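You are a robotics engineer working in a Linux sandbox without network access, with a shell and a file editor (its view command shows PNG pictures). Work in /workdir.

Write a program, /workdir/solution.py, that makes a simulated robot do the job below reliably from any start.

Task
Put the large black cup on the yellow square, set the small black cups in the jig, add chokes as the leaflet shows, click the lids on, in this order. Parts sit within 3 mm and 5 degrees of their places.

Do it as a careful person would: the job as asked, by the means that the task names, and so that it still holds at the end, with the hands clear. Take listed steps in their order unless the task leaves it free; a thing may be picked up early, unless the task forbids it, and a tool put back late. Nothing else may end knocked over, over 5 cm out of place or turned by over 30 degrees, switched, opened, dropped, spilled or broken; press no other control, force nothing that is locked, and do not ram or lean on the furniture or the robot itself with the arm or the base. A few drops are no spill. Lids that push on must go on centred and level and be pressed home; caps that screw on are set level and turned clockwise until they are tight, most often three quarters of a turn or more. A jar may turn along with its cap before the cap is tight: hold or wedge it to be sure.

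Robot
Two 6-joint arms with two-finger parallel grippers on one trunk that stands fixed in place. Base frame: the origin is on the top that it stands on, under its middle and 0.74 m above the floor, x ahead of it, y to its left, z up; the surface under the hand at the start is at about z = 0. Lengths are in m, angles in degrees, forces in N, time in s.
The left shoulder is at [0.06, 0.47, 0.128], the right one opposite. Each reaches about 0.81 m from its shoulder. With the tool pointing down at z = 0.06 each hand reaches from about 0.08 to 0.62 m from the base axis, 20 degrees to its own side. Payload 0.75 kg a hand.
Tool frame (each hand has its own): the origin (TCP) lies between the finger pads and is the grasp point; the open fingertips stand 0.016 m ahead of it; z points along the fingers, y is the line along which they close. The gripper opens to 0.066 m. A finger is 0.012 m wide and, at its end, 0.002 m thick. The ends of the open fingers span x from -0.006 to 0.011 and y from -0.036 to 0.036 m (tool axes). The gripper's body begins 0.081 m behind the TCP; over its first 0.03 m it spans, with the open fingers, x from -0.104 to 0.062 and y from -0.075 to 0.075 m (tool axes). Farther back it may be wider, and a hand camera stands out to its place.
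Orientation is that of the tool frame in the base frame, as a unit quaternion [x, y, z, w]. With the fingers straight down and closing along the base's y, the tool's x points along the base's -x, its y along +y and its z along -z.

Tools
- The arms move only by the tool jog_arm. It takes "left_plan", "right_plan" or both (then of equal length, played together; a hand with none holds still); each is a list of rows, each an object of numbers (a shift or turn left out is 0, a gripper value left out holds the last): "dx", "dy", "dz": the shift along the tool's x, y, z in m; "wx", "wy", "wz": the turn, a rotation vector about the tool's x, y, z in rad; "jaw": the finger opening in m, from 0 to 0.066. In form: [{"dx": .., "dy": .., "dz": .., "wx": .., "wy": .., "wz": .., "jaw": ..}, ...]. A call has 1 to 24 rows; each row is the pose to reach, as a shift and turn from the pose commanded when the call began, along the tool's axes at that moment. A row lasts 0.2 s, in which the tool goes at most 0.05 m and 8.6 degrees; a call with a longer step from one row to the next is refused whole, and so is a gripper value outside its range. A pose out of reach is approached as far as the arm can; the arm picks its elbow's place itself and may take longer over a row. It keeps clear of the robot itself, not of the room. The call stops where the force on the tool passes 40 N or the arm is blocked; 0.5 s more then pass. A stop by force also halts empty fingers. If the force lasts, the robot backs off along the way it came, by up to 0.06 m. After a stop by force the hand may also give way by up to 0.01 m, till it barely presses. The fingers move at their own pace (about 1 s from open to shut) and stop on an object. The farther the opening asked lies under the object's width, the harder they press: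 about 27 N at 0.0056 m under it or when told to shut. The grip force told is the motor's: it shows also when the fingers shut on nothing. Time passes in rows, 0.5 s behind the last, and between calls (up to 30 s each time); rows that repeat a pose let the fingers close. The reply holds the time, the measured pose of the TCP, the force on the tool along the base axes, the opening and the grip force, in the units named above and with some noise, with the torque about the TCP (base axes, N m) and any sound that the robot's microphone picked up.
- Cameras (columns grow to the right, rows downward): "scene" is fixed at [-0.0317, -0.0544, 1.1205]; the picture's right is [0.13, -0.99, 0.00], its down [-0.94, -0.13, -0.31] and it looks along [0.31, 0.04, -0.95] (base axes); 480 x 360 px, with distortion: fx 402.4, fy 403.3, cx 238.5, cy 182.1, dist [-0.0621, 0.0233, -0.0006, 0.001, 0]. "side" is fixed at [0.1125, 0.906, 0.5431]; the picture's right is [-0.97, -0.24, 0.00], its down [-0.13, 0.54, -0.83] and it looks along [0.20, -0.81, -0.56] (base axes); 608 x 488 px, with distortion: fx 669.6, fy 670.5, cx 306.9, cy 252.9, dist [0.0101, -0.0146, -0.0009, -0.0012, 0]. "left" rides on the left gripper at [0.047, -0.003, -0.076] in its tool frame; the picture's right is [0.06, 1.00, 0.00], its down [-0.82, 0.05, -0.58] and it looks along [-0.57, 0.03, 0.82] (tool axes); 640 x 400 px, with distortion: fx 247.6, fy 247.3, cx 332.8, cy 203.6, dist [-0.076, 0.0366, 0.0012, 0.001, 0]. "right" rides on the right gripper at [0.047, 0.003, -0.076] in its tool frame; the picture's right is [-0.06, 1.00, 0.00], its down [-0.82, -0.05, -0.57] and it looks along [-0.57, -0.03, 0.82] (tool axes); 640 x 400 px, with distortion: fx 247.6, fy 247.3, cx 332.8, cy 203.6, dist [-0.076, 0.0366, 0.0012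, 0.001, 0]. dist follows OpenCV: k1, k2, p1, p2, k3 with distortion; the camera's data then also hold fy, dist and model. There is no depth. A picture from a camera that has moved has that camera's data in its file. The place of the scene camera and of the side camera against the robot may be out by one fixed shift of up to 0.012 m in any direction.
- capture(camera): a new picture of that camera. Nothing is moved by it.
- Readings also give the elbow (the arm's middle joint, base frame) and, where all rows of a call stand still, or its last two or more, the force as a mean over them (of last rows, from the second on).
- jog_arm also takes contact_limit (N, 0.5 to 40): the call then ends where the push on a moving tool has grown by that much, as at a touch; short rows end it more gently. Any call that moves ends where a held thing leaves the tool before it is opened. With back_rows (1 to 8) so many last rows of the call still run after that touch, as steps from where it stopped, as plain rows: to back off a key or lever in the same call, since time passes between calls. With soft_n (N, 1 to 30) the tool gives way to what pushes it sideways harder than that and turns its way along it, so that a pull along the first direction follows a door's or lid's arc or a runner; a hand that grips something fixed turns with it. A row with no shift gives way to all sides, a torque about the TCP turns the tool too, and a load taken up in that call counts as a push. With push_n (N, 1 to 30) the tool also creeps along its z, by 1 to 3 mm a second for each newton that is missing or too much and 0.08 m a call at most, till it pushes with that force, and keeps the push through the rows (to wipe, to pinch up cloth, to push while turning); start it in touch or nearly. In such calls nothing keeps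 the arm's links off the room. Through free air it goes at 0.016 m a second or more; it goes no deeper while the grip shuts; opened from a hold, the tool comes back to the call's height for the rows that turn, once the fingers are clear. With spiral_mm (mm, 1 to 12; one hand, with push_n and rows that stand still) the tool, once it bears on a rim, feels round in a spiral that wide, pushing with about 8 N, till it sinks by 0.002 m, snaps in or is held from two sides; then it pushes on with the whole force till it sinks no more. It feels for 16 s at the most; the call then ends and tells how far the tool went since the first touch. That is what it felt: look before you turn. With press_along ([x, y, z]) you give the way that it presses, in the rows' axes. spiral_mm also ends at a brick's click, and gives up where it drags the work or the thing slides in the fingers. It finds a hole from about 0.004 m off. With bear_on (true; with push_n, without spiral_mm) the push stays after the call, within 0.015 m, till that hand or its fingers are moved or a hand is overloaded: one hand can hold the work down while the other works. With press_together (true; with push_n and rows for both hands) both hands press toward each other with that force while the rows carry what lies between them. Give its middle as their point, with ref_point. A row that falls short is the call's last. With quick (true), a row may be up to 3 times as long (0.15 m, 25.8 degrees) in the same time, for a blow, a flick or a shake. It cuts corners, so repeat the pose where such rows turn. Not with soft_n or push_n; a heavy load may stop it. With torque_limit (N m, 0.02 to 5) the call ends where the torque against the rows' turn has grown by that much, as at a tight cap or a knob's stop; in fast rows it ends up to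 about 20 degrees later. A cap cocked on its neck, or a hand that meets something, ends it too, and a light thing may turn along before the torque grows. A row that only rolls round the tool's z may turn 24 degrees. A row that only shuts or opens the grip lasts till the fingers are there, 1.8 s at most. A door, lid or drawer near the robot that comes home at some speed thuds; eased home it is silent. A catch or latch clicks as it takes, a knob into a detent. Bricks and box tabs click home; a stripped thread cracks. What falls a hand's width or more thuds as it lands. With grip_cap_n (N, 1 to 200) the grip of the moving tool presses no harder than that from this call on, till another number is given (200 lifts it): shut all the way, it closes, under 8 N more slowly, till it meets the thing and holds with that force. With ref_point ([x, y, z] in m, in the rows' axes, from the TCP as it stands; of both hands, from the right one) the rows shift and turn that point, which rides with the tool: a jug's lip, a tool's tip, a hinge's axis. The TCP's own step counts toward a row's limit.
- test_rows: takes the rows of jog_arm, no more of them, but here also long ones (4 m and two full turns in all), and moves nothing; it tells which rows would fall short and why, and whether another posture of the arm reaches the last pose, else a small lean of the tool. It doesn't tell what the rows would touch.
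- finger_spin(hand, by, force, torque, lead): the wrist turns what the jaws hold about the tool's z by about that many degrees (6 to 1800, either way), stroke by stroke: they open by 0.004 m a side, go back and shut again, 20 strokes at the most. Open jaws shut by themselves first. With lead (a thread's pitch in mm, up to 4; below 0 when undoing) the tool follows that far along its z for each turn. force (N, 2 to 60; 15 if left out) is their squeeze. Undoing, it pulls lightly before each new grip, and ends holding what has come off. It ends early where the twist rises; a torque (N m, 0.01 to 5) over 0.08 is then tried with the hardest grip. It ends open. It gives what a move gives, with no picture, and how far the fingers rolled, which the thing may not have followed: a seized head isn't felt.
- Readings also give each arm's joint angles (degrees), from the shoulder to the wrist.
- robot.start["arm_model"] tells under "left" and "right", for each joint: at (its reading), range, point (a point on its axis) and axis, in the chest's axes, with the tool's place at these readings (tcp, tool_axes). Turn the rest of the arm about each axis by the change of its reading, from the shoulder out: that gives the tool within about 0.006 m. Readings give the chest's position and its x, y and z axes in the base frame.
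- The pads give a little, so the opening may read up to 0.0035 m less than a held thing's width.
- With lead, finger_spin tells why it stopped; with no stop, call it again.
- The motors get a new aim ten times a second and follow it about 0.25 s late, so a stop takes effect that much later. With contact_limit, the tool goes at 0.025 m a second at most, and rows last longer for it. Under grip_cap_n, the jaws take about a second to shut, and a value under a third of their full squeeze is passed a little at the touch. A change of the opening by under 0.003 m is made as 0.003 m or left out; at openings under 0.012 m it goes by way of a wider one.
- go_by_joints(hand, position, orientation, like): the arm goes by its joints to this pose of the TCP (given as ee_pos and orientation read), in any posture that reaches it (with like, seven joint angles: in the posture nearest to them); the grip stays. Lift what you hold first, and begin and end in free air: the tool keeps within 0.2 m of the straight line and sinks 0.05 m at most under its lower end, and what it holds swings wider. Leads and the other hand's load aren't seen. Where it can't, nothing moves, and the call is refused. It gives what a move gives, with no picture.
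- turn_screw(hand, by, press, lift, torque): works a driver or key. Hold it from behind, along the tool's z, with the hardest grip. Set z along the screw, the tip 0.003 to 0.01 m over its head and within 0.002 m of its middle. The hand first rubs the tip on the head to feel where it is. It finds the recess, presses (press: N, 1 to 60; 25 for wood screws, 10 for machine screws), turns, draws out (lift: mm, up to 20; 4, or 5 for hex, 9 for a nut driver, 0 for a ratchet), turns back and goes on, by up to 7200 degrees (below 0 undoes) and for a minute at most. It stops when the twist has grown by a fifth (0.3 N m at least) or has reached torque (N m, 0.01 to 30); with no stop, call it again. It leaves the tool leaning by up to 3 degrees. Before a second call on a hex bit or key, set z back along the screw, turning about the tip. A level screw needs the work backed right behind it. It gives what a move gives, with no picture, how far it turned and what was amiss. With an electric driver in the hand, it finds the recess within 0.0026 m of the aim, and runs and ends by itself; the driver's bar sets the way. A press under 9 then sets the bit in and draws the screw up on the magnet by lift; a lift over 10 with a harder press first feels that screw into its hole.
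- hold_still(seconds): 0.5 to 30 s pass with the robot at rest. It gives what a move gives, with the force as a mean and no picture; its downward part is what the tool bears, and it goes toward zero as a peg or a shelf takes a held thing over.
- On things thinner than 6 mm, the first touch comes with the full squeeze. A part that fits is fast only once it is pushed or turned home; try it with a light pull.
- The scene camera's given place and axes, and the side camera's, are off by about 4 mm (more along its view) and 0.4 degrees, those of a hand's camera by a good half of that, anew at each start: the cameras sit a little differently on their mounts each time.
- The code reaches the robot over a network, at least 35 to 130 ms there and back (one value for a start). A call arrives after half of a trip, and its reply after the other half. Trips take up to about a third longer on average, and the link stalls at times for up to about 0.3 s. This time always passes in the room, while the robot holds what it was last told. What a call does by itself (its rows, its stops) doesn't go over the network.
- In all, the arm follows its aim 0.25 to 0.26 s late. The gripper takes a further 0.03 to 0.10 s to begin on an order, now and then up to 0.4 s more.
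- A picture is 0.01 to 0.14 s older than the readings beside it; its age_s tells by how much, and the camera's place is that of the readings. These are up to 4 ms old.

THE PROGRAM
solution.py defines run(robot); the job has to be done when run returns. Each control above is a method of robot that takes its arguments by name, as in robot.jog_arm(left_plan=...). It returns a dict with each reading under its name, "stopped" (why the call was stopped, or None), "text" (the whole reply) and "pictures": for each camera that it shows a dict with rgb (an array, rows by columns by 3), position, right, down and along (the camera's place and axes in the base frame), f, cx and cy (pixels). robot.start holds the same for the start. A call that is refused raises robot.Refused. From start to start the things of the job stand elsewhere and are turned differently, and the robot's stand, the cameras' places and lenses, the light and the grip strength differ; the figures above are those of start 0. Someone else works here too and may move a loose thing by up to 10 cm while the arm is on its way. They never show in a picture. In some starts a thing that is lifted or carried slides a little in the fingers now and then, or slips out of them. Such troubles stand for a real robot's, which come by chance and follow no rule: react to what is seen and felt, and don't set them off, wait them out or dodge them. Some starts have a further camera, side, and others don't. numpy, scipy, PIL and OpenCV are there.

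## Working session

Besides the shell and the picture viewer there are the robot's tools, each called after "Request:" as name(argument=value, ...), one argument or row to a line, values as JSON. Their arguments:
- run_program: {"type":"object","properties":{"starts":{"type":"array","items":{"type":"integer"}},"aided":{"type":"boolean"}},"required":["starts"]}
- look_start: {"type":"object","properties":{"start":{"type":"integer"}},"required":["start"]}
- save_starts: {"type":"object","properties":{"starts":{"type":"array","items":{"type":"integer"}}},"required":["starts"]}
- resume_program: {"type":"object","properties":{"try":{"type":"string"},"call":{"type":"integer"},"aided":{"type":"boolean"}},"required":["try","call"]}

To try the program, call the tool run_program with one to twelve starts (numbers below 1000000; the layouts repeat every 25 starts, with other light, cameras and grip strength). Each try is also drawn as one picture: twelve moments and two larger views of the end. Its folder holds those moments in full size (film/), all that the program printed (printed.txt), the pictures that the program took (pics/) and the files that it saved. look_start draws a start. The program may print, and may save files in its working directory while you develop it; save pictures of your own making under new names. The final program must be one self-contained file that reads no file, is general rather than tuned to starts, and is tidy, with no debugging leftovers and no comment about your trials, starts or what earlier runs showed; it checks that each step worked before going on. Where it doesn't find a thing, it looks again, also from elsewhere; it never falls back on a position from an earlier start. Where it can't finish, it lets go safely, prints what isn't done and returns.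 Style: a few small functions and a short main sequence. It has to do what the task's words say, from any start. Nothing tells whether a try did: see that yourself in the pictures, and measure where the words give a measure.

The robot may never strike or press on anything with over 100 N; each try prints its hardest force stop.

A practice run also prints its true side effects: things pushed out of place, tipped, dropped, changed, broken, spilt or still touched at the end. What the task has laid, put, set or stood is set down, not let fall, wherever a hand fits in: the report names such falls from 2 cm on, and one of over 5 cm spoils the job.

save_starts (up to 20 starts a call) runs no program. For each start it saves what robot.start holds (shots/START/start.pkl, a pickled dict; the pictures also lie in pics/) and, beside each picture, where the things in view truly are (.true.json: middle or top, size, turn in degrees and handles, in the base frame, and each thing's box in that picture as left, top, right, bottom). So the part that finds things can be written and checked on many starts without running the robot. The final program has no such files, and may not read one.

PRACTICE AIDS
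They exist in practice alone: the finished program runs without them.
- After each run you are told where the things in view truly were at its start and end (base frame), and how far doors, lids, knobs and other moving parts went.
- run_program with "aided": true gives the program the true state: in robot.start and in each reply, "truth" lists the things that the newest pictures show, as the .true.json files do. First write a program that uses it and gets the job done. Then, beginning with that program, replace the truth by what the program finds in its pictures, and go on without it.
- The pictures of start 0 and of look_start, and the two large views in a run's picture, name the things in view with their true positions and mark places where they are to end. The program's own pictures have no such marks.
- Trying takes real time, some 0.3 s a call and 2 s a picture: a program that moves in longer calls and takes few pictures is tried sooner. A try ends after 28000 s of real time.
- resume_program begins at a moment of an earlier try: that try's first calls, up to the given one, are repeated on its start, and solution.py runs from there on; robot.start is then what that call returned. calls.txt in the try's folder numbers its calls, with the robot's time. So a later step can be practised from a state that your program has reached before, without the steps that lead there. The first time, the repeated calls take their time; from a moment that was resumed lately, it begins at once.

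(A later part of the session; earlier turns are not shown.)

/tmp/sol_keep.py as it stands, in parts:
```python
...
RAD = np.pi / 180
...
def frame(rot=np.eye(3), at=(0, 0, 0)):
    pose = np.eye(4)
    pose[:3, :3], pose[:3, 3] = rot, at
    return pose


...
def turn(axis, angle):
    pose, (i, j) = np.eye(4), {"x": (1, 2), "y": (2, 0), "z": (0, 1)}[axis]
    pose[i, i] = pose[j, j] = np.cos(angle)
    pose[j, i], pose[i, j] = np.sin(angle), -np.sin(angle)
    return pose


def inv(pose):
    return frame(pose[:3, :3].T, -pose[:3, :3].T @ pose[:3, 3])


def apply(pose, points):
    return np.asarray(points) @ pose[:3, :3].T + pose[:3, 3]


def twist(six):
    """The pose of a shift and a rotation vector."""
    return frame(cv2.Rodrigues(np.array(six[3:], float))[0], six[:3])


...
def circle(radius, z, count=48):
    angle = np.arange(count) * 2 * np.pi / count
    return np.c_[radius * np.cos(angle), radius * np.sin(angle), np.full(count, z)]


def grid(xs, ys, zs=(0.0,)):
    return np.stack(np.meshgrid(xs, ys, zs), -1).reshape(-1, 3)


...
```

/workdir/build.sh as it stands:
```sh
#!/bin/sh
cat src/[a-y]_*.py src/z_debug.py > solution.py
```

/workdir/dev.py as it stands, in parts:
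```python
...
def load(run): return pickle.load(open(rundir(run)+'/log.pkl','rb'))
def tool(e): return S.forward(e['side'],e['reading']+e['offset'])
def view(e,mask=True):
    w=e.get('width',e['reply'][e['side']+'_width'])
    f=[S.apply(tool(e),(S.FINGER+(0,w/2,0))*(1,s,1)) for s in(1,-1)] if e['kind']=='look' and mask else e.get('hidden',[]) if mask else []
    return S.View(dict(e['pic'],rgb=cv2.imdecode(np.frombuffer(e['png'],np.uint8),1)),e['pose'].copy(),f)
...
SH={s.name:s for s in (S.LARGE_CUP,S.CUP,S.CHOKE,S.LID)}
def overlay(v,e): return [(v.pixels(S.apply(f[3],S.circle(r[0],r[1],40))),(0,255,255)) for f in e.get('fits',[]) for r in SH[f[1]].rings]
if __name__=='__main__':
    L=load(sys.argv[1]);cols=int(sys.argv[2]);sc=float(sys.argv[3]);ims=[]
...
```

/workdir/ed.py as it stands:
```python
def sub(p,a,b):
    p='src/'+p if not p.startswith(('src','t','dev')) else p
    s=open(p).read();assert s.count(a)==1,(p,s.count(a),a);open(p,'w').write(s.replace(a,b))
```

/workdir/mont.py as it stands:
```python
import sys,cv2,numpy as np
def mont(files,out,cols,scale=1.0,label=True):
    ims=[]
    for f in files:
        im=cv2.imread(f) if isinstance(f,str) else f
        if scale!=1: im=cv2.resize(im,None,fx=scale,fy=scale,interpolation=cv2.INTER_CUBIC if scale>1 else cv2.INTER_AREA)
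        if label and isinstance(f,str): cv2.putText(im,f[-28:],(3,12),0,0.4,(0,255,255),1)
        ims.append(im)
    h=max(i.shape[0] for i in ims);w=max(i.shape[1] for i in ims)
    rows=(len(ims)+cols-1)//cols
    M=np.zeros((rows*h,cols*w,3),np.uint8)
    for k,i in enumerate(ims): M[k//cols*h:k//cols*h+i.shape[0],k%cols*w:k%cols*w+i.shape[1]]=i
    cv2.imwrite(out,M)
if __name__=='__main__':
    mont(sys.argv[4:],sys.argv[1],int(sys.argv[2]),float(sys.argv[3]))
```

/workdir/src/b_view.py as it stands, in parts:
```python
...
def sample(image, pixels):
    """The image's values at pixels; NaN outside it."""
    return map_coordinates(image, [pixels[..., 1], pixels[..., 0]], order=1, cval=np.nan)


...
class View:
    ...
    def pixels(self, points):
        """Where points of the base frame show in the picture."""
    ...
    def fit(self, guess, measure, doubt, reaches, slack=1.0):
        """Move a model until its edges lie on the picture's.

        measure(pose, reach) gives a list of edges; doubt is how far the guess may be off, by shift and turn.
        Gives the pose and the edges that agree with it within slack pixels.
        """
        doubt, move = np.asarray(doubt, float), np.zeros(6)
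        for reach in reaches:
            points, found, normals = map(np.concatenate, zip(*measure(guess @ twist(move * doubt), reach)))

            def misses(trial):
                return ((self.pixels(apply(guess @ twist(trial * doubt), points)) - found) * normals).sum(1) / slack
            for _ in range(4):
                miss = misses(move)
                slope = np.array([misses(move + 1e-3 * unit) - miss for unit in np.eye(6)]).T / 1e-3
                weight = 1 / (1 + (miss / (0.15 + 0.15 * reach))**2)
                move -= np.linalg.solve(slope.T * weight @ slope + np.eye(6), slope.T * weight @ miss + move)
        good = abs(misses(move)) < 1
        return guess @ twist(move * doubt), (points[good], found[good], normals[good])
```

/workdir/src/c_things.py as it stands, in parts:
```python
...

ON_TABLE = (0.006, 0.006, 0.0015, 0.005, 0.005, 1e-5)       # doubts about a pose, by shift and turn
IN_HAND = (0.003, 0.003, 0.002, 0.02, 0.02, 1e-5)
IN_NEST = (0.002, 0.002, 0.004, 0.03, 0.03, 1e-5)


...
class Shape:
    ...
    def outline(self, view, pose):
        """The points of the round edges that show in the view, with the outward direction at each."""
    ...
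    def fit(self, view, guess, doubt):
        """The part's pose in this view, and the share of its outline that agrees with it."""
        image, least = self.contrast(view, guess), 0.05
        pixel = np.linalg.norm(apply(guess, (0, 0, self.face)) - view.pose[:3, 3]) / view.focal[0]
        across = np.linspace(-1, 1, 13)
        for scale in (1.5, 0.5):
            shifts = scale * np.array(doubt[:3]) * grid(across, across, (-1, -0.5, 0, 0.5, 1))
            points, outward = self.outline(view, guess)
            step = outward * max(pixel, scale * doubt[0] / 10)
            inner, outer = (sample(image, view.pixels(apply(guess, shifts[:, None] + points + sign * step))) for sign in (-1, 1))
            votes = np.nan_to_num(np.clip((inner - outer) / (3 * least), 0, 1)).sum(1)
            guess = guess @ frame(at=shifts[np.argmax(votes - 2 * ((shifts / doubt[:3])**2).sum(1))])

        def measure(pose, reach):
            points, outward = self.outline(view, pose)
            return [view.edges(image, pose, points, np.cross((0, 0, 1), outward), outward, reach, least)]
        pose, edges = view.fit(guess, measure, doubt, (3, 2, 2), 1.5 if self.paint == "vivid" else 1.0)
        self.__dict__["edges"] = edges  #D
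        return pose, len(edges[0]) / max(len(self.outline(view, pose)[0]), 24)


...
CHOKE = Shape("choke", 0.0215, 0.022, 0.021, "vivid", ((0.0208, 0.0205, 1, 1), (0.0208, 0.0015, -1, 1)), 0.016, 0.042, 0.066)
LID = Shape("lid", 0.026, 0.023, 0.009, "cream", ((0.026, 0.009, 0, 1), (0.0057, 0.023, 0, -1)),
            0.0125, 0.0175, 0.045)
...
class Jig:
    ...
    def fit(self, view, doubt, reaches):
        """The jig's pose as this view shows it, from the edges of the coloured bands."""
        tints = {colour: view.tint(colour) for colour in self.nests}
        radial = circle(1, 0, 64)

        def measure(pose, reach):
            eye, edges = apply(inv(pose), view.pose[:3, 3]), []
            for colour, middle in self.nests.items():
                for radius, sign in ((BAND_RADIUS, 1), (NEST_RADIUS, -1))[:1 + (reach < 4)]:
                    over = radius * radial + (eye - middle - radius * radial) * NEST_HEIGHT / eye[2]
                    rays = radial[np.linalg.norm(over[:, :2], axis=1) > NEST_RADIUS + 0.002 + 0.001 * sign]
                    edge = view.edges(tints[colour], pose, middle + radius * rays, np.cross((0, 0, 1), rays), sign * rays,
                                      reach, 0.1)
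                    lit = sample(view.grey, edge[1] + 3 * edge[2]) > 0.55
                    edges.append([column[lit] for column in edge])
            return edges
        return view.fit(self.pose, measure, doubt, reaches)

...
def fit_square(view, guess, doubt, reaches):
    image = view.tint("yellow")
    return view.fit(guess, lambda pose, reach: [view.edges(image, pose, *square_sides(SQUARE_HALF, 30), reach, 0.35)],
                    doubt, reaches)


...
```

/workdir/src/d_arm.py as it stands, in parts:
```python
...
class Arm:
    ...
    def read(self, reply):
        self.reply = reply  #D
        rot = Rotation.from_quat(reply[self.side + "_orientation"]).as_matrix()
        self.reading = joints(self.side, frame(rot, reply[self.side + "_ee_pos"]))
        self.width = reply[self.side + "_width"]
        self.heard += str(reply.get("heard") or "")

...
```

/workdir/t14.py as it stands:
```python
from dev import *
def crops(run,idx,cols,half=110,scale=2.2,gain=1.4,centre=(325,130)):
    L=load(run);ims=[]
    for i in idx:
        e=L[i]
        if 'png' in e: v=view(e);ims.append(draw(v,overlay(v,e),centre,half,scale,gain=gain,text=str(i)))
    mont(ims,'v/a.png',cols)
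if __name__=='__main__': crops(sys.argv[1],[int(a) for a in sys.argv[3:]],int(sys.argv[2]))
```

View /workdir/v/a.png

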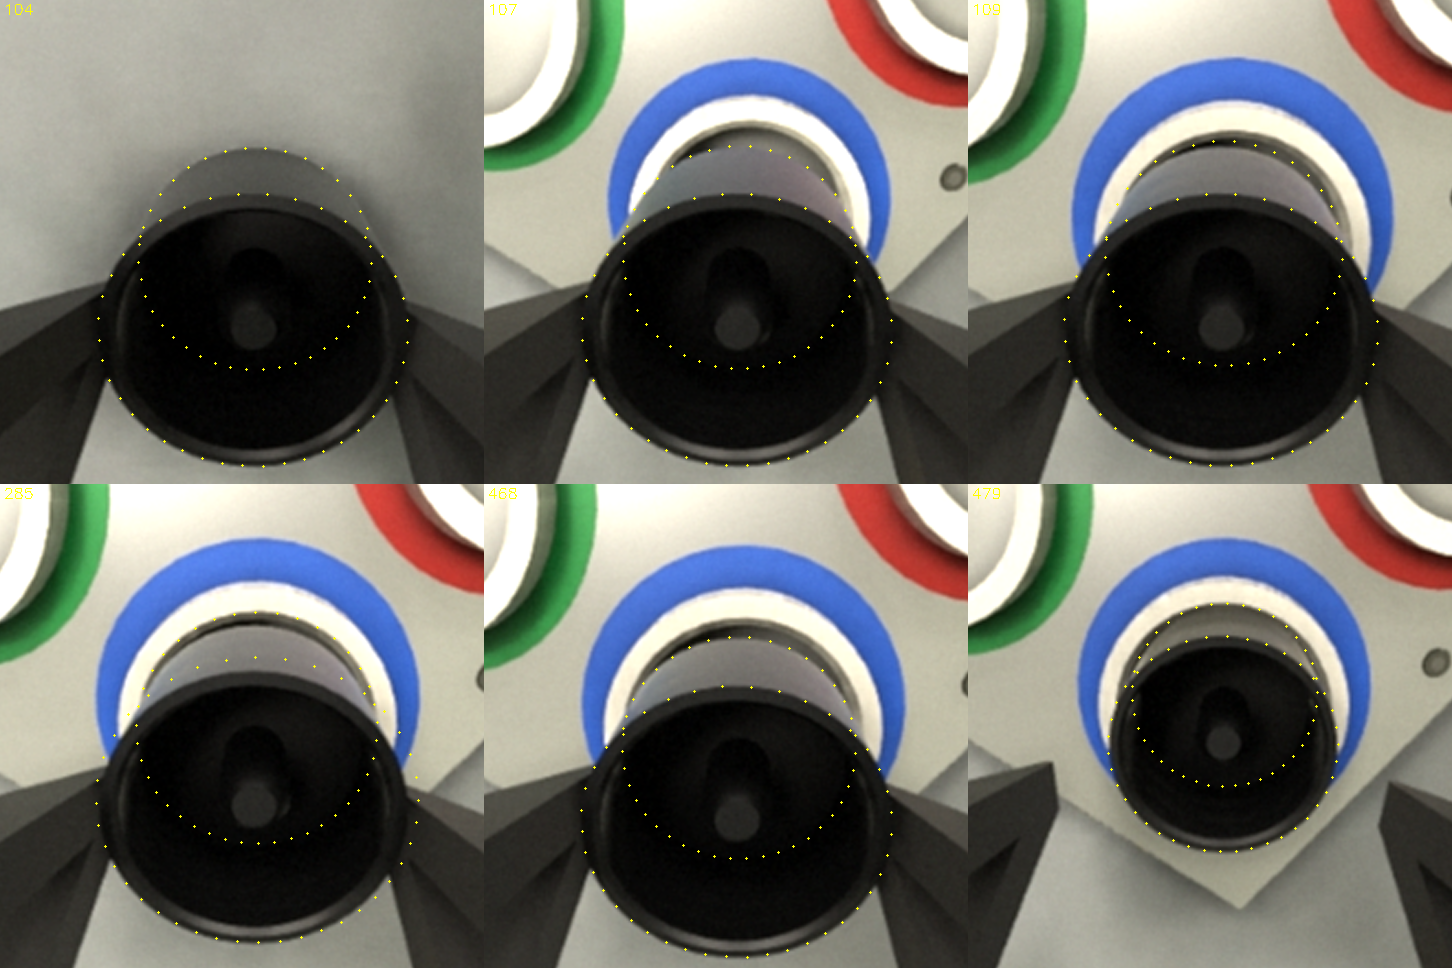

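```bash
cd /workdir && python - <<'EOF'
from dev import *
L=load('runs/013_start2')
for e in L:
    if any(f[0]=='seated' for f in e.get('fits',[])):
        for t in e['truth']: print({k:v for k,v in t.items() if k not in('box',)})
        break
import collections
for r in sorted(glob.glob('runs/01[123]*')):
    try: L=load(r)
    except Exception as x: print(r,x); continue
    print(r,len(L),dict(collections.Counter((f[0],f[1]) for e in L for f in e.get('fits',[]))))
EOF
python t14.py runs/013_start2 4 $(grep -E "choke" runs/013_start2/notes.txt | grep -E "grip|seated" | sed 's/\].*//;s/\[//' | awk 'NR==1||NR==2||NR==3||NR==6||NR==7||NR==9||NR==13||NR==14||NR==18||NR==19||NR==20||NR==21' | tr '\n' ' ')
```

```text
{'name': 'large black cup', 'centre': [0.395, -0.329, 0.063], 'size': [0.13, 0.13, 0.125], 'yaw': -20.0, 'tilt': 0, 'foot_top_z': [0.0, 0.125]}
{'name': 'yellow square', 'top': [0.396, -0.33, 0.0], 'size': [0.18, 0.18], 'yaw': -90.0}
{'name': 'small black cup', 'centre': [0.346, 0.264, 0.018], 'size': [0.052, 0.052, 0.036], 'yaw': 95.0, 'tilt': 0, 'foot_top_z': [0.0, 0.036]}
{'name': 'red choke', 'centre': [0.444, 0.458, 0.011], 'size': [0.043, 0.043, 0.022], 'yaw': 81.0, 'tilt': 0, 'foot_top_z': [0.0, 0.022]}
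{'name': 'small black cup', 'centre': [0.083, 0.194, 0.018], 'size': [0.052, 0.052, 0.036], 'yaw': -61.0, 'tilt': 0, 'foot_top_z': [0.0, 0.036]}
{'name': 'blue choke', 'centre': [0.349, 0.336, 0.011], 'size': [0.043, 0.043, 0.022], 'yaw': 21.0, 'tilt': 0, 'foot_top_z': [0.0, 0.022]}
{'name': 'small black cup', 'centre': [0.341, -0.046, 0.026], 'size': [0.052, 0.052, 0.036], 'yaw': 92.0, 'tilt': 0, 'foot_top_z': [0.008, 0.044]}
{'name': 'yellow choke', 'centre': [0.266, 0.331, 0.011], 'size': [0.043, 0.043, 0.022], 'yaw': -119.0, 'tilt': 0, 'foot_top_z': [0.0, 0.022]}
{'name': 'small black cup', 'centre': [0.448, 0.152, 0.018], 'size': [0.052, 0.052, 0.036], 'yaw': 81.0, 'tilt': 0, 'foot_top_z': [0.0, 0.036]}
{'name': 'green choke', 'centre': [0.116, 0.08, 0.011], 'size': [0.043, 0.043, 0.022], 'yaw': 114.0, 'tilt': 0, 'foot_top_z': [0.0, 0.022]}
{'name': 'cream lid', 'centre': [0.139, -0.208, 0.012], 'size': [0.052, 0.052, 0.023], 'yaw': 162.0, 'tilt': 0, 'foot_top_z': [0.0, 0.023]}
{'name': 'cream lid', 'centre': [0.162, -0.117, 0.012], 'size': [0.052, 0.052, 0.023], 'yaw': 126.0, 'tilt': 0, 'foot_top_z': [0.0, 0.023]}
{'name': 'cream lid', 'centre': [0.265, -0.423, 0.012], 'size': [0.052, 0.052, 0.023], 'yaw': 101.0, 'tilt': 0, 'foot_top_z': [0.0, 0.023]}
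{'name': 'cream lid', 'centre': [0.325, -0.166, 0.012], 'size': [0.052, 0.052, 0.023], 'yaw': -154.0, 'tilt': 0, 'foot_top_z': [0.0, 0.023]}
{'name': 'masking tape', 'centre': [0.606, -0.42, 0.013], 'size': [0.112, 0.112, 0.025], 'yaw': -90.0, 'tilt': 0, 'foot_top_z': [0.0, 0.025]}
{'name': 'leaflet', 'centre': [0.608, 0.281, 0.133], 'size': [0.42, 0.193, 0.265], 'yaw': -93.0, 'tilt': 0, 'foot_top_z': [0.0, 0.265]}
runs/011_start2 283 {('locate', 'large cup'): 13, ('grip', 'large cup'): 4}
runs/011_start3 289 {('locate', 'large cup'): 16, ('grip', 'large cup'): 19}
runs/012_start3 [Errno 2] No such file or directory: 'runs/012_start3/log.pkl'
runs/013_start2 910 {('locate', 'large cup'): 10, ('grip', 'large cup'): 15, ('locate', 'small cup'): 27, ('grip', 'small cup'): 108, ('seated', 'small cup'): 4, ('locate', 'choke'): 12, ('grip', 'choke'): 17, ('seated', 'choke'): 4, ('locate', 'lid'): 17, ('grip', 'lid'): 43, ('seated', 'lid'): 4}
runs/013_start3 677 {('locate', 'large cup'): 7, ('grip', 'large cup'): 8, ('locate', 'small cup'): 33, ('grip', 'small cup'): 149, ('seated', 'small cup'): 2}
runs/013_start4 707 {('locate', 'large cup'): 4, ('grip', 'large cup'): 5, ('locate', 'small cup'): 15, ('grip', 'small cup'): 40, ('seated', 'small cup'): 4, ('locate', 'choke'): 27, ('grip', 'choke'): 99, ('seated', 'choke'): 1}
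runs/013_start6 856 {('locate', 'large cup'): 7, ('grip', 'large cup'): 8, ('locate', 'small cup'): 24, ('grip', 'small cup'): 86, ('seated', 'small cup'): 4, ('locate', 'choke'): 18, ('grip', 'choke'): 20, ('seated', 'choke'): 4, ('locate', 'lid'): 6, ('grip', 'lid'): 24}
```

View /workdir/v/a.png

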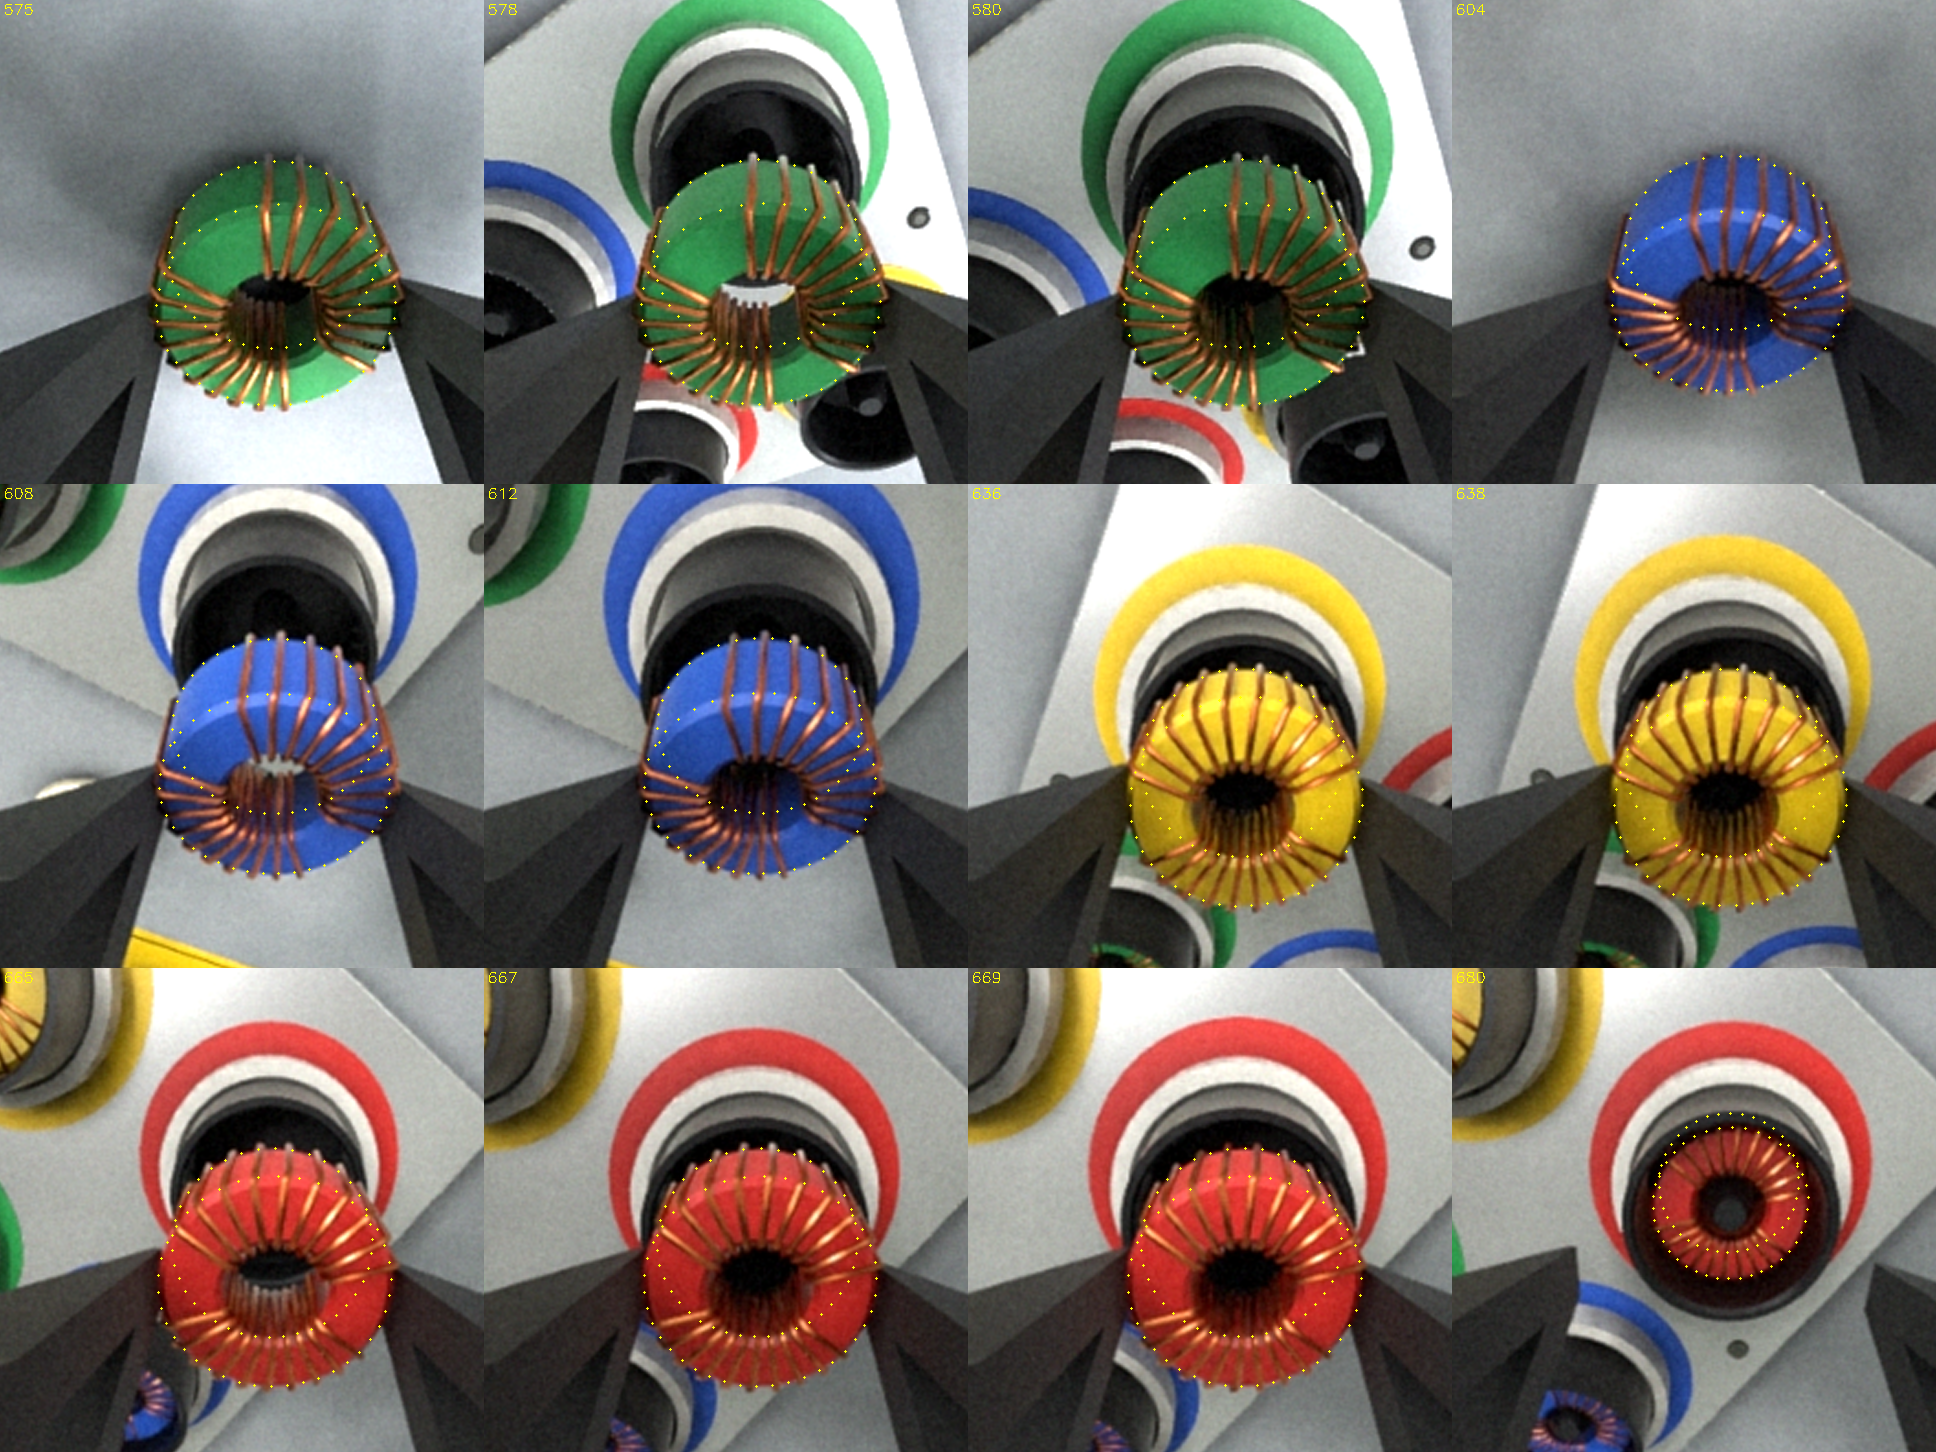

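```bash
cd /workdir && cp -r src src1 && python - <<'EOF'
from ed import sub
sub('b_view.py','''        measure(pose, reach) gives a list of edges; doubt is how far the guess may be off, by shift and turn.
        Gives the pose and the edges that agree with it within slack pixels.
        """
        doubt, move = np.asarray(doubt, float), np.zeros(6)
        for reach in reaches:
            points, found, normals = map(np.concatenate, zip(*measure(guess @ twist(move * doubt), reach)))

            def misses(trial):
                return ((self.pixels(apply(guess @ twist(trial * doubt), points)) - found) * normals).sum(1) / slack
''','''        measure(pose, reach) gives a list of edges; each row of doubt is a shift and turn by which the guess may be off.
        Gives the pose and the edges that agree with it within slack pixels.
        """
        move = np.zeros(6)
        for reach in reaches:
            points, found, normals = map(np.concatenate, zip(*measure(guess @ twist(move @ doubt), reach)))

            def misses(trial):
                return ((self.pixels(apply(guess @ twist(trial @ doubt), points)) - found) * normals).sum(1) / slack
''')
sub('b_view.py','return guess @ twist(move * doubt), (points','return guess @ twist(move @ doubt), (points')
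sub('c_things.py','''ON_TABLE = (0.006, 0.006, 0.0015, 0.005, 0.005, 1e-5)       # doubts about a pose, by shift and turn
IN_HAND = (0.003, 0.003, 0.002, 0.02, 0.02, 1e-5)
IN_NEST = (0.002, 0.002, 0.004, 0.03, 0.03, 1e-5)
''','''# Doubts about a part's pose, as rows of shifts and turns.
ON_TABLE = np.diag((0.006, 0.006, 0.0015, 0.005, 0.005, 0))
IN_NEST = np.diag((0.002, 0.002, 0.004, 0.03, 0.03, 0))


def in_hand(grip):
    """A held part may slide between the pads and pivot about the line along which they close."""
    x, y, z, pads = inv(grip)[:3].T
    return np.array([np.r_[0.002 * x, 0, 0, 0], np.r_[0.003 * z, 0, 0, 0], 4 * RAD * np.r_[np.cross(pads, y), y],
                     np.r_[0.0005 * y, 0, 0, 0], 0.5 * RAD * np.r_[np.cross(pads, x), x], np.zeros(6)])
''')
sub('c_things.py','''        across = np.linspace(-1, 1, 13)
        for scale in (1.5, 0.5):
            shifts = scale * np.array(doubt[:3]) * grid(across, across, (-1, -0.5, 0, 0.5, 1))
            points, outward = self.outline(view, guess)
            step = outward * max(pixel, scale * doubt[0] / 10)
            inner, outer = (sample(image, view.pixels(apply(guess, shifts[:, None] + points + sign * step))) for sign in (-1, 1))
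            votes = np.nan_to_num(np.clip((inner - outer) / (3 * least), 0, 1)).sum(1)
            guess = guess @ frame(at=shifts[np.argmax(votes - 2 * ((shifts / doubt[:3])**2).sum(1))])
''','''        across = np.linspace(-1, 1, 13)
        for scale in (1.5, 0.5):
            trials = scale * grid(across, across, across[::2])
            moves = (trials @ doubt[:3])[:, None]
            points, outward = self.outline(view, guess)
            moved = points + moves[..., :3] + np.cross(moves[..., 3:], points)
            step = outward * max(pixel, scale * abs(doubt[0]).max() / 10)
            inner, outer = (sample(image, view.pixels(apply(guess, moved + sign * step))) for sign in (-1, 1))
            votes = np.nan_to_num(np.clip((inner - outer) / (3 * least), 0, 1)).sum(1)
            guess = guess @ twist(moves[np.argmax(votes - 2 * (trials**2).sum(1)), 0])
''')
sub('c_things.py','return view.fit(self.pose, measure, doubt, reaches)','return view.fit(self.pose, measure, np.diag(doubt), reaches)')
sub('c_things.py','''reach, 0.35)],
                    doubt, reaches)''','''reach, 0.35)],
                    np.diag(doubt), reaches)''')
EOF
./build.sh
cat > ds.py <<'EOF'
"""dataset of part views with truth"""
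from dev import *
import dataclasses
NAMES=S.NAMES
def build(runs):
    D=[]
    for r in runs:
        L=load(r);rows=[];grip0=None;last=None
        for i,e in enumerate(L):
            for f in e.get('fits',[]):
                what,name,col,pose,share=f;sh=SH[name]
                tn=NAMES.get(name,f'{col} choke');c=S.apply(pose,(0,0,sh.height/2))
                ts=[t for t in e.get('truth') or [] if t['name']==tn]
                if not ts: continue
                t=min(ts,key=lambda t:np.linalg.norm(c-t['centre']))
                if what=='grip' and last=='locate': what='first';grip0=S.inv(tool(e))@pose
                last=what
                if np.linalg.norm(c-t['centre'])<0.025:
                    rows.append(dict(run=r,i=i,e=e,what=what,name=name,col=col,pose=pose,share=share,true=np.array(t['centre']),tilt=t['tilt'],err=c-t['centre'],grip0=grip0,side=e['side']))
        for side in('left','right'):
            o=[d['err'] for d in rows if d['side']==side and d['what']=='locate' and d['name'] in('small cup','lid','large cup')]
            for d in rows:
                if d['side']==side: d['off']=np.r_[np.median(o,0)[:2],0] if o else np.zeros(3)
        D+=rows
    return D
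def truepose(d): return S.frame(at=d['true']+d['off']-(0,0,SH[d['name']].height/2))
def V(d):
    if 'v' not in d: return view(d['e'])
def toolerr(d,pose):
    """error of the centre: along the view's level direction, across, up (mm)"""
    c=S.apply(pose,(0,0,SH[d['name']].height/2))-d['true']-d['off'];y=tool(d['e'])[:3,1].copy();y[2]=0;y/=np.linalg.norm(y)
    return 1000*np.array([c@np.cross(y,(0,0,1)),c@y,c[2]])
def tiltof(d,pose):
    y=tool(d['e'])[:3,1].copy();y[2]=0;y/=np.linalg.norm(y);z=pose[:3,2]
    return np.degrees([z@np.cross(y,(0,0,1)),z@y])
EOF
cat > t19.py <<'EOF'
from ds import *
D=build(sorted(glob.glob('runs/013*')))
def test(name,rings,whats,n=12):
    sh=dataclasses.replace(SH[name],rings=rings);print(name,rings)
    for what in whats:
        out=[]
        for r in sorted({d['run'] for d in D}):
            ds=[d for d in D if d['name']==name and d['what']==what and d['tilt']<=1 and d['run']==r];ds=ds[::max(1,len(ds)//n)];E=[]
            for d in ds:
                v=view(d['e']);g=truepose(d)
                p,s=sh.fit(v,g,np.diag((.003,.003,.005,.03,.03,0)))
                E.append(np.r_[toolerr(d,p),tiltof(d,p),s])
            if E: print(f'  {what:7s}',r[-6:],len(E),np.round(np.median(E,0),2),np.round(np.std(E,0),2))
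if __name__=='__main__':
    test('small cup',((0.0255,0.036,0,1),),('locate','grip'))
    test('small cup',((0.0255,0.036,0,1),(0.0228,0.036,0,1)),('locate','grip'))
EOF
time python t19.py
```

```text
small cup ((0.0255, 0.036, 0, 1),)
  locate  start2 14 [-0.65  0.02 -1.33 -0.06 -0.35  0.99] [0.81 0.58 1.18 0.18 0.09 0.04]
  locate  start3 17 [-0.98  0.25 -1.91 -0.03 -0.16  1.  ] [0.26 0.43 0.67 0.19 0.17 0.01]
  locate  start4 15 [-1.26  0.19 -0.62  0.01  0.06  1.  ] [0.95 0.44 0.47 0.07 0.16 0.04]
  locate  start6 12 [-1.   -0.06 -0.7   0.09  0.05  1.  ] [1.2  0.38 1.16 0.21 0.4  0.07]
  grip    start2 15 [-0.85  0.69 -2.16  0.24 -0.33  0.87] [1.5  0.38 2.33 0.52 0.39 0.09]
  grip    start3 14 [-0.64 -0.19 -1.82  0.06 -0.05  1.  ] [0.33 0.44 0.36 0.43 0.25 0.12]
  grip    start4 14 [-0.5   0.67 -1.06  0.09 -0.05  0.97] [0.83 0.48 1.97 0.45 0.13 0.08]
  grip    start6 13 [ 0.82  0.11 -2.53  0.48 -0.16  0.86] [1.67 0.54 2.06 0.36 0.37 0.09]
small cup ((0.0255, 0.036, 0, 1), (0.0228, 0.036, 0, 1))
  locate  start2 14 [-0.67  0.   -1.43 -0.15 -0.42  0.54] [0.82 0.58 1.21 0.14 0.14 0.07]
  locate  start3 17 [-1.05  0.22 -1.85 -0.15 -0.16  0.53] [0.26 0.44 0.68 0.18 0.18 0.07]
  locate  start4 15 [-1.25  0.28 -0.5   0.03  0.06  0.53] [0.94 0.46 0.57 0.26 0.45 0.08]
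  locate  start6 12 [-1.18  0.05 -0.75 -0.09 -0.01  0.54] [0.26 0.32 0.55 0.26 0.15 0.05]
  grip    start2 15 [-1.26  0.61 -1.94 -0.31  0.13  0.49] [0.76 0.35 1.68 0.6  0.56 0.03]
  grip    start3 14 [-0.51 -0.13 -1.98 -0.76 -0.11  0.51] [0.74 0.49 0.98 0.55 0.52 0.05]
  grip    start4 14 [-0.86  0.54 -2.57 -0.07  0.01  0.51] [0.61 0.42 1.12 0.67 0.39 0.04]
  grip    start6 13 [-0.74  0.12 -2.86  0.22 -0.2   0.56] [0.62 0.45 0.96 0.41 0.42 0.04]
real	0m23.308s
user	0m22.172s
sys	0m0.924s
```

```bash
cd /workdir && grep -h calibrated runs/01[123]*/notes.txt | cut -c1-260; python - <<'EOF'
from ed import sub
s=open('ds.py').read()
s=s.replace('''        for side in('left','right'):
            o=[d['err'] for d in rows if d['side']==side and d['what']=='locate' and d['name'] in('small cup','lid','large cup')]
            for d in rows:
                if d['side']==side: d['off']=np.r_[np.median(o,0)[:2],0] if o else np.zeros(3)
''','''        line=[l for l in open(r+'/notes.txt') if 'calibrated' in l][0]
        jig=np.array(line.split('[')[2].split(']')[0].split(),float)/1000
        sq=[t for e in L for t in e.get('truth') or [] if t['name']=='yellow square'][0]['top']
        for d in rows: d['off']=jig-(sq[0]-0.1,sq[1]+0.33,0.0083)
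''')
open('ds.py','w').write(s)
EOF
cat > t20.py <<'EOF'
from t19 import *
# radial profile of the rim
sh=dataclasses.replace(S.CUP,rings=((0.026,0.036,0,1),));ims=[]
for r in sorted({d['run'] for d in D}):
    for what in('first','grip'):
        d=[d for d in D if d['name']=='small cup' and d['what']==what and d['tilt']<=1 and d['run']==r][0]
        v=view(d['e']);p,s=sh.fit(v,truepose(d),np.diag((.003,.003,.005,.03,.03,0)))
        rr=np.arange(0.030,0.0195,-0.0001);P=np.stack([S.circle(x,0.036,460) for x in rr])
        im=np.nan_to_num(np.sqrt(S.sample(v.grey,v.pixels(S.apply(p,P)))+0.02));im=cv2.cvtColor((np.clip(im,0,1)*255).astype(np.uint8),8);im=cv2.resize(im,None,fx=1,fy=2)
        for x in(0.026,0.025,0.024,0.023,0.022): y=int(round((0.030-x)/0.0001*2));im[y,::6]=(0,255,255)
        ims.append(im)
mont(ims,'v/a.png',2)
test('small cup',((0.026,0.036,0,1),),('locate','grip'))
test('small cup',((0.026,0.036,0,1),(0.026,0,-1,1)),('locate',))
test('lid',S.LID.rings,('locate','grip'))
test('choke',S.CHOKE.rings,('locate','grip'))
EOF
python t20.py
```

```text
[35] calibrated 0.21752157764631844 [296.   -0.5   6.2] [(array([ 1.4, -0.5, -0.1, -3.5,  1.3,  1.2]), array([ 46.9,  -4.9, -76.5])), (array([ 0.2,  0.4, -0.1, -1.1,  0.1,  0.1]), array([ 47.3,   0.6, -74.8]))]
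[29] calibrated 0.15889778675605087 [298.1 101.5   6. ] [(array([-0.6,  0. ,  0. ,  1.5, -0.6,  0.5]), array([ 49.5,  -0.9, -79.1])), (array([-1.1, -0.3,  0.1,  3.2, -0.8,  1.7]), array([ 47.2,   3.2, -76. ]))]
[35] calibrated 0.20619047832084264 [296.3  -1.    6.2] [(array([ 1.3, -0.3, -0.4, -3.4,  1.5,  1.3]), array([ 48.1,  -3.6, -76.7])), (array([ 0.2,  0.4, -0.1, -1.2,  0.1,  0.3]), array([ 47.1,   0.5, -75. ]))]
[29] calibrated 0.16233816406526713 [298.5 102.    6.1] [(array([-0.5,  0.1, -0.1,  1.6, -0.6,  0.6]), array([ 49.5,  -0.5, -79.4])), (array([-1.1, -0.3,  0.1,  3.3, -0.8,  1.7]), array([ 47.2,   3.1, -76. ]))]
[36] calibrated 0.14594078424112716 [296.5  -0.9   6.1] [(array([ 0.4, -0.1,  0. , -0.5,  0.2, -0.4]), array([ 46.8,  -4.7, -73.8])), (array([ 0.4,  0.1,  0.3, -0.3, -1.6, -0.8]), array([ 46.1,   3.1, -69.4]))]
[29] calibrated 0.1669217424687969 [293.  -99.6   6.1] [(array([-0.2, -0.1,  0.1,  0.4,  0.8,  3. ]), array([ 45.1,  -4.8, -73.1])), (array([-0.3,  0.1,  0.1,  1.2,  0.9, -1.9]), array([ 48.8,   3.1, -72.8]))]
small cup ((0.026, 0.036, 0, 1),)
  locate  start2 14 [ 0.86 -0.75 -1.48 -0.05 -0.35  0.99] [1.04 0.51 1.21 0.19 0.1  0.04]
  locate  start3 17 [ 0.3   0.04 -1.83 -0.02 -0.12  1.  ] [0.26 0.37 0.73 0.2  0.16 0.01]
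  locate  start4 15 [-0.49 -0.19 -0.36  0.03  0.05  1.  ] [1.03 0.49 0.27 0.06 0.17 0.04]
  locate  start6 12 [-0.2  -0.41 -0.44  0.06  0.05  1.  ] [0.98 0.58 0.81 0.22 0.37 0.09]
  grip    start2 15 [ 0.08 -0.24 -0.24  0.26 -0.11  0.93] [1.16 0.35 0.76 0.46 0.51 0.07]
  grip    start3 14 [ 0.62 -0.17 -1.09  0.1  -0.07  1.  ] [1.48 0.41 1.43 0.4  0.43 0.09]
  grip    start4 14 [-0.05  0.19 -0.17 -0.03 -0.03  0.98] [0.47 0.45 0.42 0.41 0.12 0.03]
  grip    start6 13 [ 0.09 -0.07 -0.41  0.15 -0.16  0.87] [1.73 0.34 1.19 0.34 0.47 0.09]
small cup ((0.026, 0.036, 0, 1), (0.026, 0, -1, 1))
  locate  start2 14 [ 0.94 -0.75 -1.56 -0.08 -0.37  0.95] [1.03 0.52 1.17 0.12 0.12 0.04]
  locate  start3 17 [ 0.29  0.1  -1.74  0.02 -0.24  0.93] [0.25 0.38 0.69 0.11 0.13 0.03]
  locate  start4 15 [-0.32 -0.19 -0.47 -0.13 -0.03  0.95] [1.03 0.49 0.28 0.1  0.15 0.1 ]
  locate  start6 12 [-0.02 -0.29 -0.54 -0.09  0.01  0.94] [0.5  0.6  0.53 0.19 0.13 0.06]
lid ((0.026, 0.009, 0, 1), (0.0057, 0.023, 0, -1))
  locate  start2 16 [-0.5   0.34  0.51  0.18 -0.22  0.99] [0.83 0.64 0.93 0.61 0.45 0.08]
  locate  start6 6 [-0.6  -0.04  0.56 -0.13 -0.75  0.98] [0.5  0.23 0.63 0.67 0.3  0.06]
  grip    start2 15 [-0.66  0.16  1.93 -0.22 -0.04  0.81] [1.42 0.73 1.55 0.57 0.4  0.11]
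  grip    start6 5 [-0.91  0.42  2.27  0.05 -0.27  0.74] [0.33 0.25 0.15 0.18 0.39 0.02]
choke ((0.0208, 0.0205, 1, 1), (0.0208, 0.0015, -1, 1))
  locate  start2 12 [ 0.1   0.11 -2.48 -0.25  0.33  0.88] [1.2  1.11 1.36 0.34 0.32 0.1 ]
  locate  start4 13 [ 0.97 -0.89 -4.07 -0.18  0.07  0.72] [0.39 1.15 1.49 0.31 0.18 0.09]
  locate  start6 17 [ 1.16 -0.43 -3.97 -0.08  0.2   0.7 ] [0.81 0.73 2.66 0.4  0.39 0.17]
  grip    start2 11 [ 1.9   0.14 -3.72  0.06  0.16  0.78] [0.7  0.48 0.39 0.06 0.46 0.06]
  grip    start4 12 [ 2.06 -0.66 -3.69  0.1   0.08  0.76] [0.42 0.61 0.41 0.15 0.12 0.06]
  grip    start6 16 [ 1.85 -0.21 -3.36  0.19  0.02  0.79] [0.46 0.29 0.48 0.21 0.17 0.05]
```

View /workdir/v/a.png

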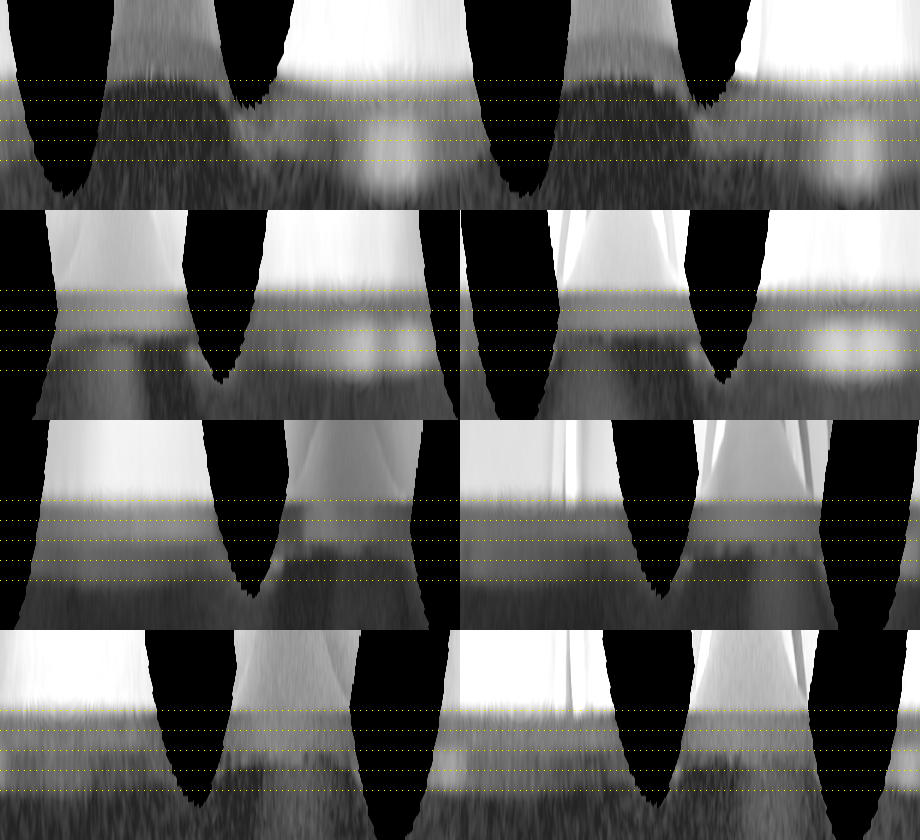

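```bash
cd /workdir && grep -nE "lid|down|press|heard|line up" runs/013_start2/notes.txt | sed -n '/MOVE lid/,$p' | cut -d: -f2- | cut -c1-140 | grep -v locate | head -70
```

```text
[680] MOVE lid red left cost 0.9 tilt 15 [-80.  56.  48.  -0.  60.   0.] [-57.  36.  76.   0.  53.   0.]
[689]   grip lid [ 162.2 -116.8   -0.8] 0.82 [ 1.1 -1.1  0.6] [-0.1  0.1] | vs truth [ 0.2  0.3 -1.3] tilt 0
[692]   grip lid [340.2  46.1  74.3] 0.66 [-0.2  0.5  0.3] [0.4 0.3] | vs truth [-2.7  1.   0.8] tilt 0
[692]   line up [-0.7  1.6 35.3]
[694]   grip lid [339.5  44.6  51.8] 0.72 [-0.1 -0.3 -0.3] [-0.   0.4] | vs truth [-2.5  1.6  1.3] tilt 0
[694]   line up [-1.4  0.3 12.6]
[696]   grip lid [339.8  44.7  50.6] 0.73 [-0.2  0.2  0.2] [0.  0.4] | vs truth [-2.2  1.7  1.1] tilt 0
[696]   line up [-1.1  0.1 11.6]
[698]   grip lid [340.   44.2  50.7] 0.73 [-0.1  0.  -0.1] [0.2 0.3] | vs truth [-2.   1.1  1.2] tilt 1
[698]   line up [-0.9 -0.3 11.3]
[703]   down 0.8 [ 0.  -0.3]
[704]   press 6 [-0.4  0.4  0. ] None 
[705]   press 9 [-0.8  0.7 -0.1] None 
[706]   press 12 [-0.9  1.  -0.1] None 
[707]   press 15 [-1.   1.2 -0.2] None 
[708] heard snap
[708]   press 18 [-1.2  1.7 -1.1] None snap
[712]   seated lid [338.7  46.2  39.6] 0.89 [-2.2  1.7  1.3] [ 0.3 -0.1] | vs truth [-1.4  1.1  1.1] tilt 0
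[712] MOVE lid yellow right cost 0.3 tilt 8 [ 74.   5. 128.  -0.  39.   0.] [70. 48. 54. -0. 70. -0.]
[723]   grip lid [ 136.9 -209.8    0.8] 0.75 [-0.4  0.5  3.3] [ 0.4 -0.1] | vs truth [-1.1 -1.8  0.3] tilt 0
[726]   grip lid [250.6  43.6  77.4] 0.77 [-0.3 -0.5  0.5] [-0.3  0.4] | vs truth [-0.3 -2.3 -0.1] tilt 0
[726]   line up [-1.1 -0.7 38.1]
[728]   grip lid [252.4  45.7  54.2] 0.82 [-0.1  0.1 -0.2] [-0.1  0.3] | vs truth [-0.5 -2.3 -0.3] tilt 0
[728]   line up [ 1.   1.3 14.8]
[730]   grip lid [252.1  45.4  47.9] 0.81 [-0.   0.  -0.1] [-0.1  0.2] | vs truth [ 0.1 -1.6  0.4] tilt 1
[730]   line up [0.7 0.9 8.5]
[732]   grip lid [251.6  45.4  48. ] 0.81 [-0.1 -0.  -0. ] [-0.   0.2] | vs truth [-0.4 -1.5  0.5] tilt 1
[732]   line up [0.2 0.9 8.5]
[735]   down 4.0 [0.1 1.6]
[738]   grip lid [251.9  45.7  74.4] 0.80 [-0.1  0.   0.1] [0.2 0.1] | vs truth [-0.1 -2.3 -0.1] tilt 1
[738]   line up [ 0.4  1.3 35. ]
[740]   grip lid [253.5  45.8  55.9] 0.83 [ 0.1 -0.  -0. ] [-0.  -0.2] | vs truth [-0.6 -2.2  0.4] tilt 2
[740]   line up [ 1.9  1.3 16.5]
[742]   grip lid [251.6  46.5  50.8] 0.82 [-0.1  0.  -0. ] [0.  0.2] | vs truth [-0.3 -1.6  0.3] tilt 1
[742]   line up [ 0.1  1.9 11.6]
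[744]   grip lid [252.3  44.1  48.7] 0.80 [-0. -0.  0.] [-0.   0.1] | vs truth [-0.7 -1.8  0.2] tilt 1
[744]   line up [ 0.9 -0.5  9.4]
[747]   down 4.3 [1.1 3. ]
[750]   grip lid [251.2  45.4  73.5] 0.82 [ 0.  -0.   0.1] [ 0. -0.] | vs truth [ 0.2 -1.6  0. ] tilt 1
[750]   line up [-0.6  0.8 34.1]
[752]   grip lid [251.7  47.2  54.3] 0.82 [ 0.   0.1 -0.1] [-0.  -0.1] | vs truth [-0.3 -1.9 -0.2] tilt 2
[752]   line up [ 0.1  2.7 14.9]
[754]   grip lid [251.5  46.   50.5] 0.81 [0.1 0.  0. ] [ 0.1 -0.2] | vs truth [-0.6 -2.  -0. ] tilt 1
[754]   line up [-0.1  1.6 11.2]
[756]   grip lid [252.7  45.3  49.5] 0.83 [-0.  -0.  -0.1] [-0.1  0.1] | vs truth [-0.2 -2.6 -0. ] tilt 1
[756]   line up [ 1.1  1.  10. ]
[760]   down 3.5 [0.7 2. ]
[761] TROUBLE the lid does not go into the yellow nest
[763]   grip lid [119.9   2.8  35.4] 0.74 [ 0.  -0.2 -0.7] [-1.6  0.1] | vs truth [ 1.6 -2.  -0.1] tilt 1
[763]   line up [-0.1  2.8 35.4]
[765]   grip lid [120.3   1.4  13. ] 0.78 [ 0.1  0.3 -0.4] [-0.2  0.2] | vs truth [ 1.2 -1.5 -0.5] tilt 2
[765]   line up [ 0.3  1.4 13. ]
[767]   grip lid [120.4   2.6  10.3] 0.74 [ 0.3  0.8 -0.8] [ 0.4 -0.2] | vs truth [ 0.4 -0.6 -1.2] tilt 3
[767]   line up [ 0.4  2.6 10.3]
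[769]   grip lid [120.5  -0.1  10.6] 0.72 [-0.1 -0.2  0.2] [-0.2  0.1] | vs truth [ 0.5 -1.  -0.9] tilt 2
[769]   line up [ 0.5 -0.1 10.6]
[774]   down -1.1
[777] MOVE lid yellow left cost 0.1 tilt 0 [-82.  42.  73.   0.  65. -45.] [-66.  38.  72.   0.  70.  -0.]
[788]   grip lid [122.7   5.4  -1.8] 0.99 [0.7 1.6 0.2] [ 0.1 -0.7] | vs truth [-0.4 -1.7 -2.3] tilt 0
[791]   grip lid [248.5  45.3  75.2] 0.55 [-0.  -0.3 -0.8] [-0.6  0.5] | vs truth [-1.3 -1.6 -1.3] tilt 1
[791]   line up [-2.5  1.6 36.1]
[793]   grip lid [249.8  43.2  52.3] 0.53 [ 0.  -0.1 -0.1] [-0.3  0.1] | vs truth [-1.2 -0.7 -2.2] tilt 0
[793]   line up [-0.9 -0.6 13.3]
[795]   grip lid [249.7  43.8  51. ] 0.55 [-0.2  0.   0.3] [-0.2  0.2] | vs truth [-1.3 -1.2 -1.5] tilt 0
[795]   line up [-1.3 -0.1 12. ]
[797]   grip lid [251.   46.   48.6] 0.54 [-0.1  0.   0.2] [-0.1  0.1] | vs truth [-1.  -1.  -0.9] tilt 1
[797]   line up [-0.1  2.5  9.7]
[803]   down -1.2 [ 0.5 -0.9]
[804]   press 6 [-0.1  0.1  0.1] None 
[805]   press 9 [-0.1  0.2  0.1] None 
```

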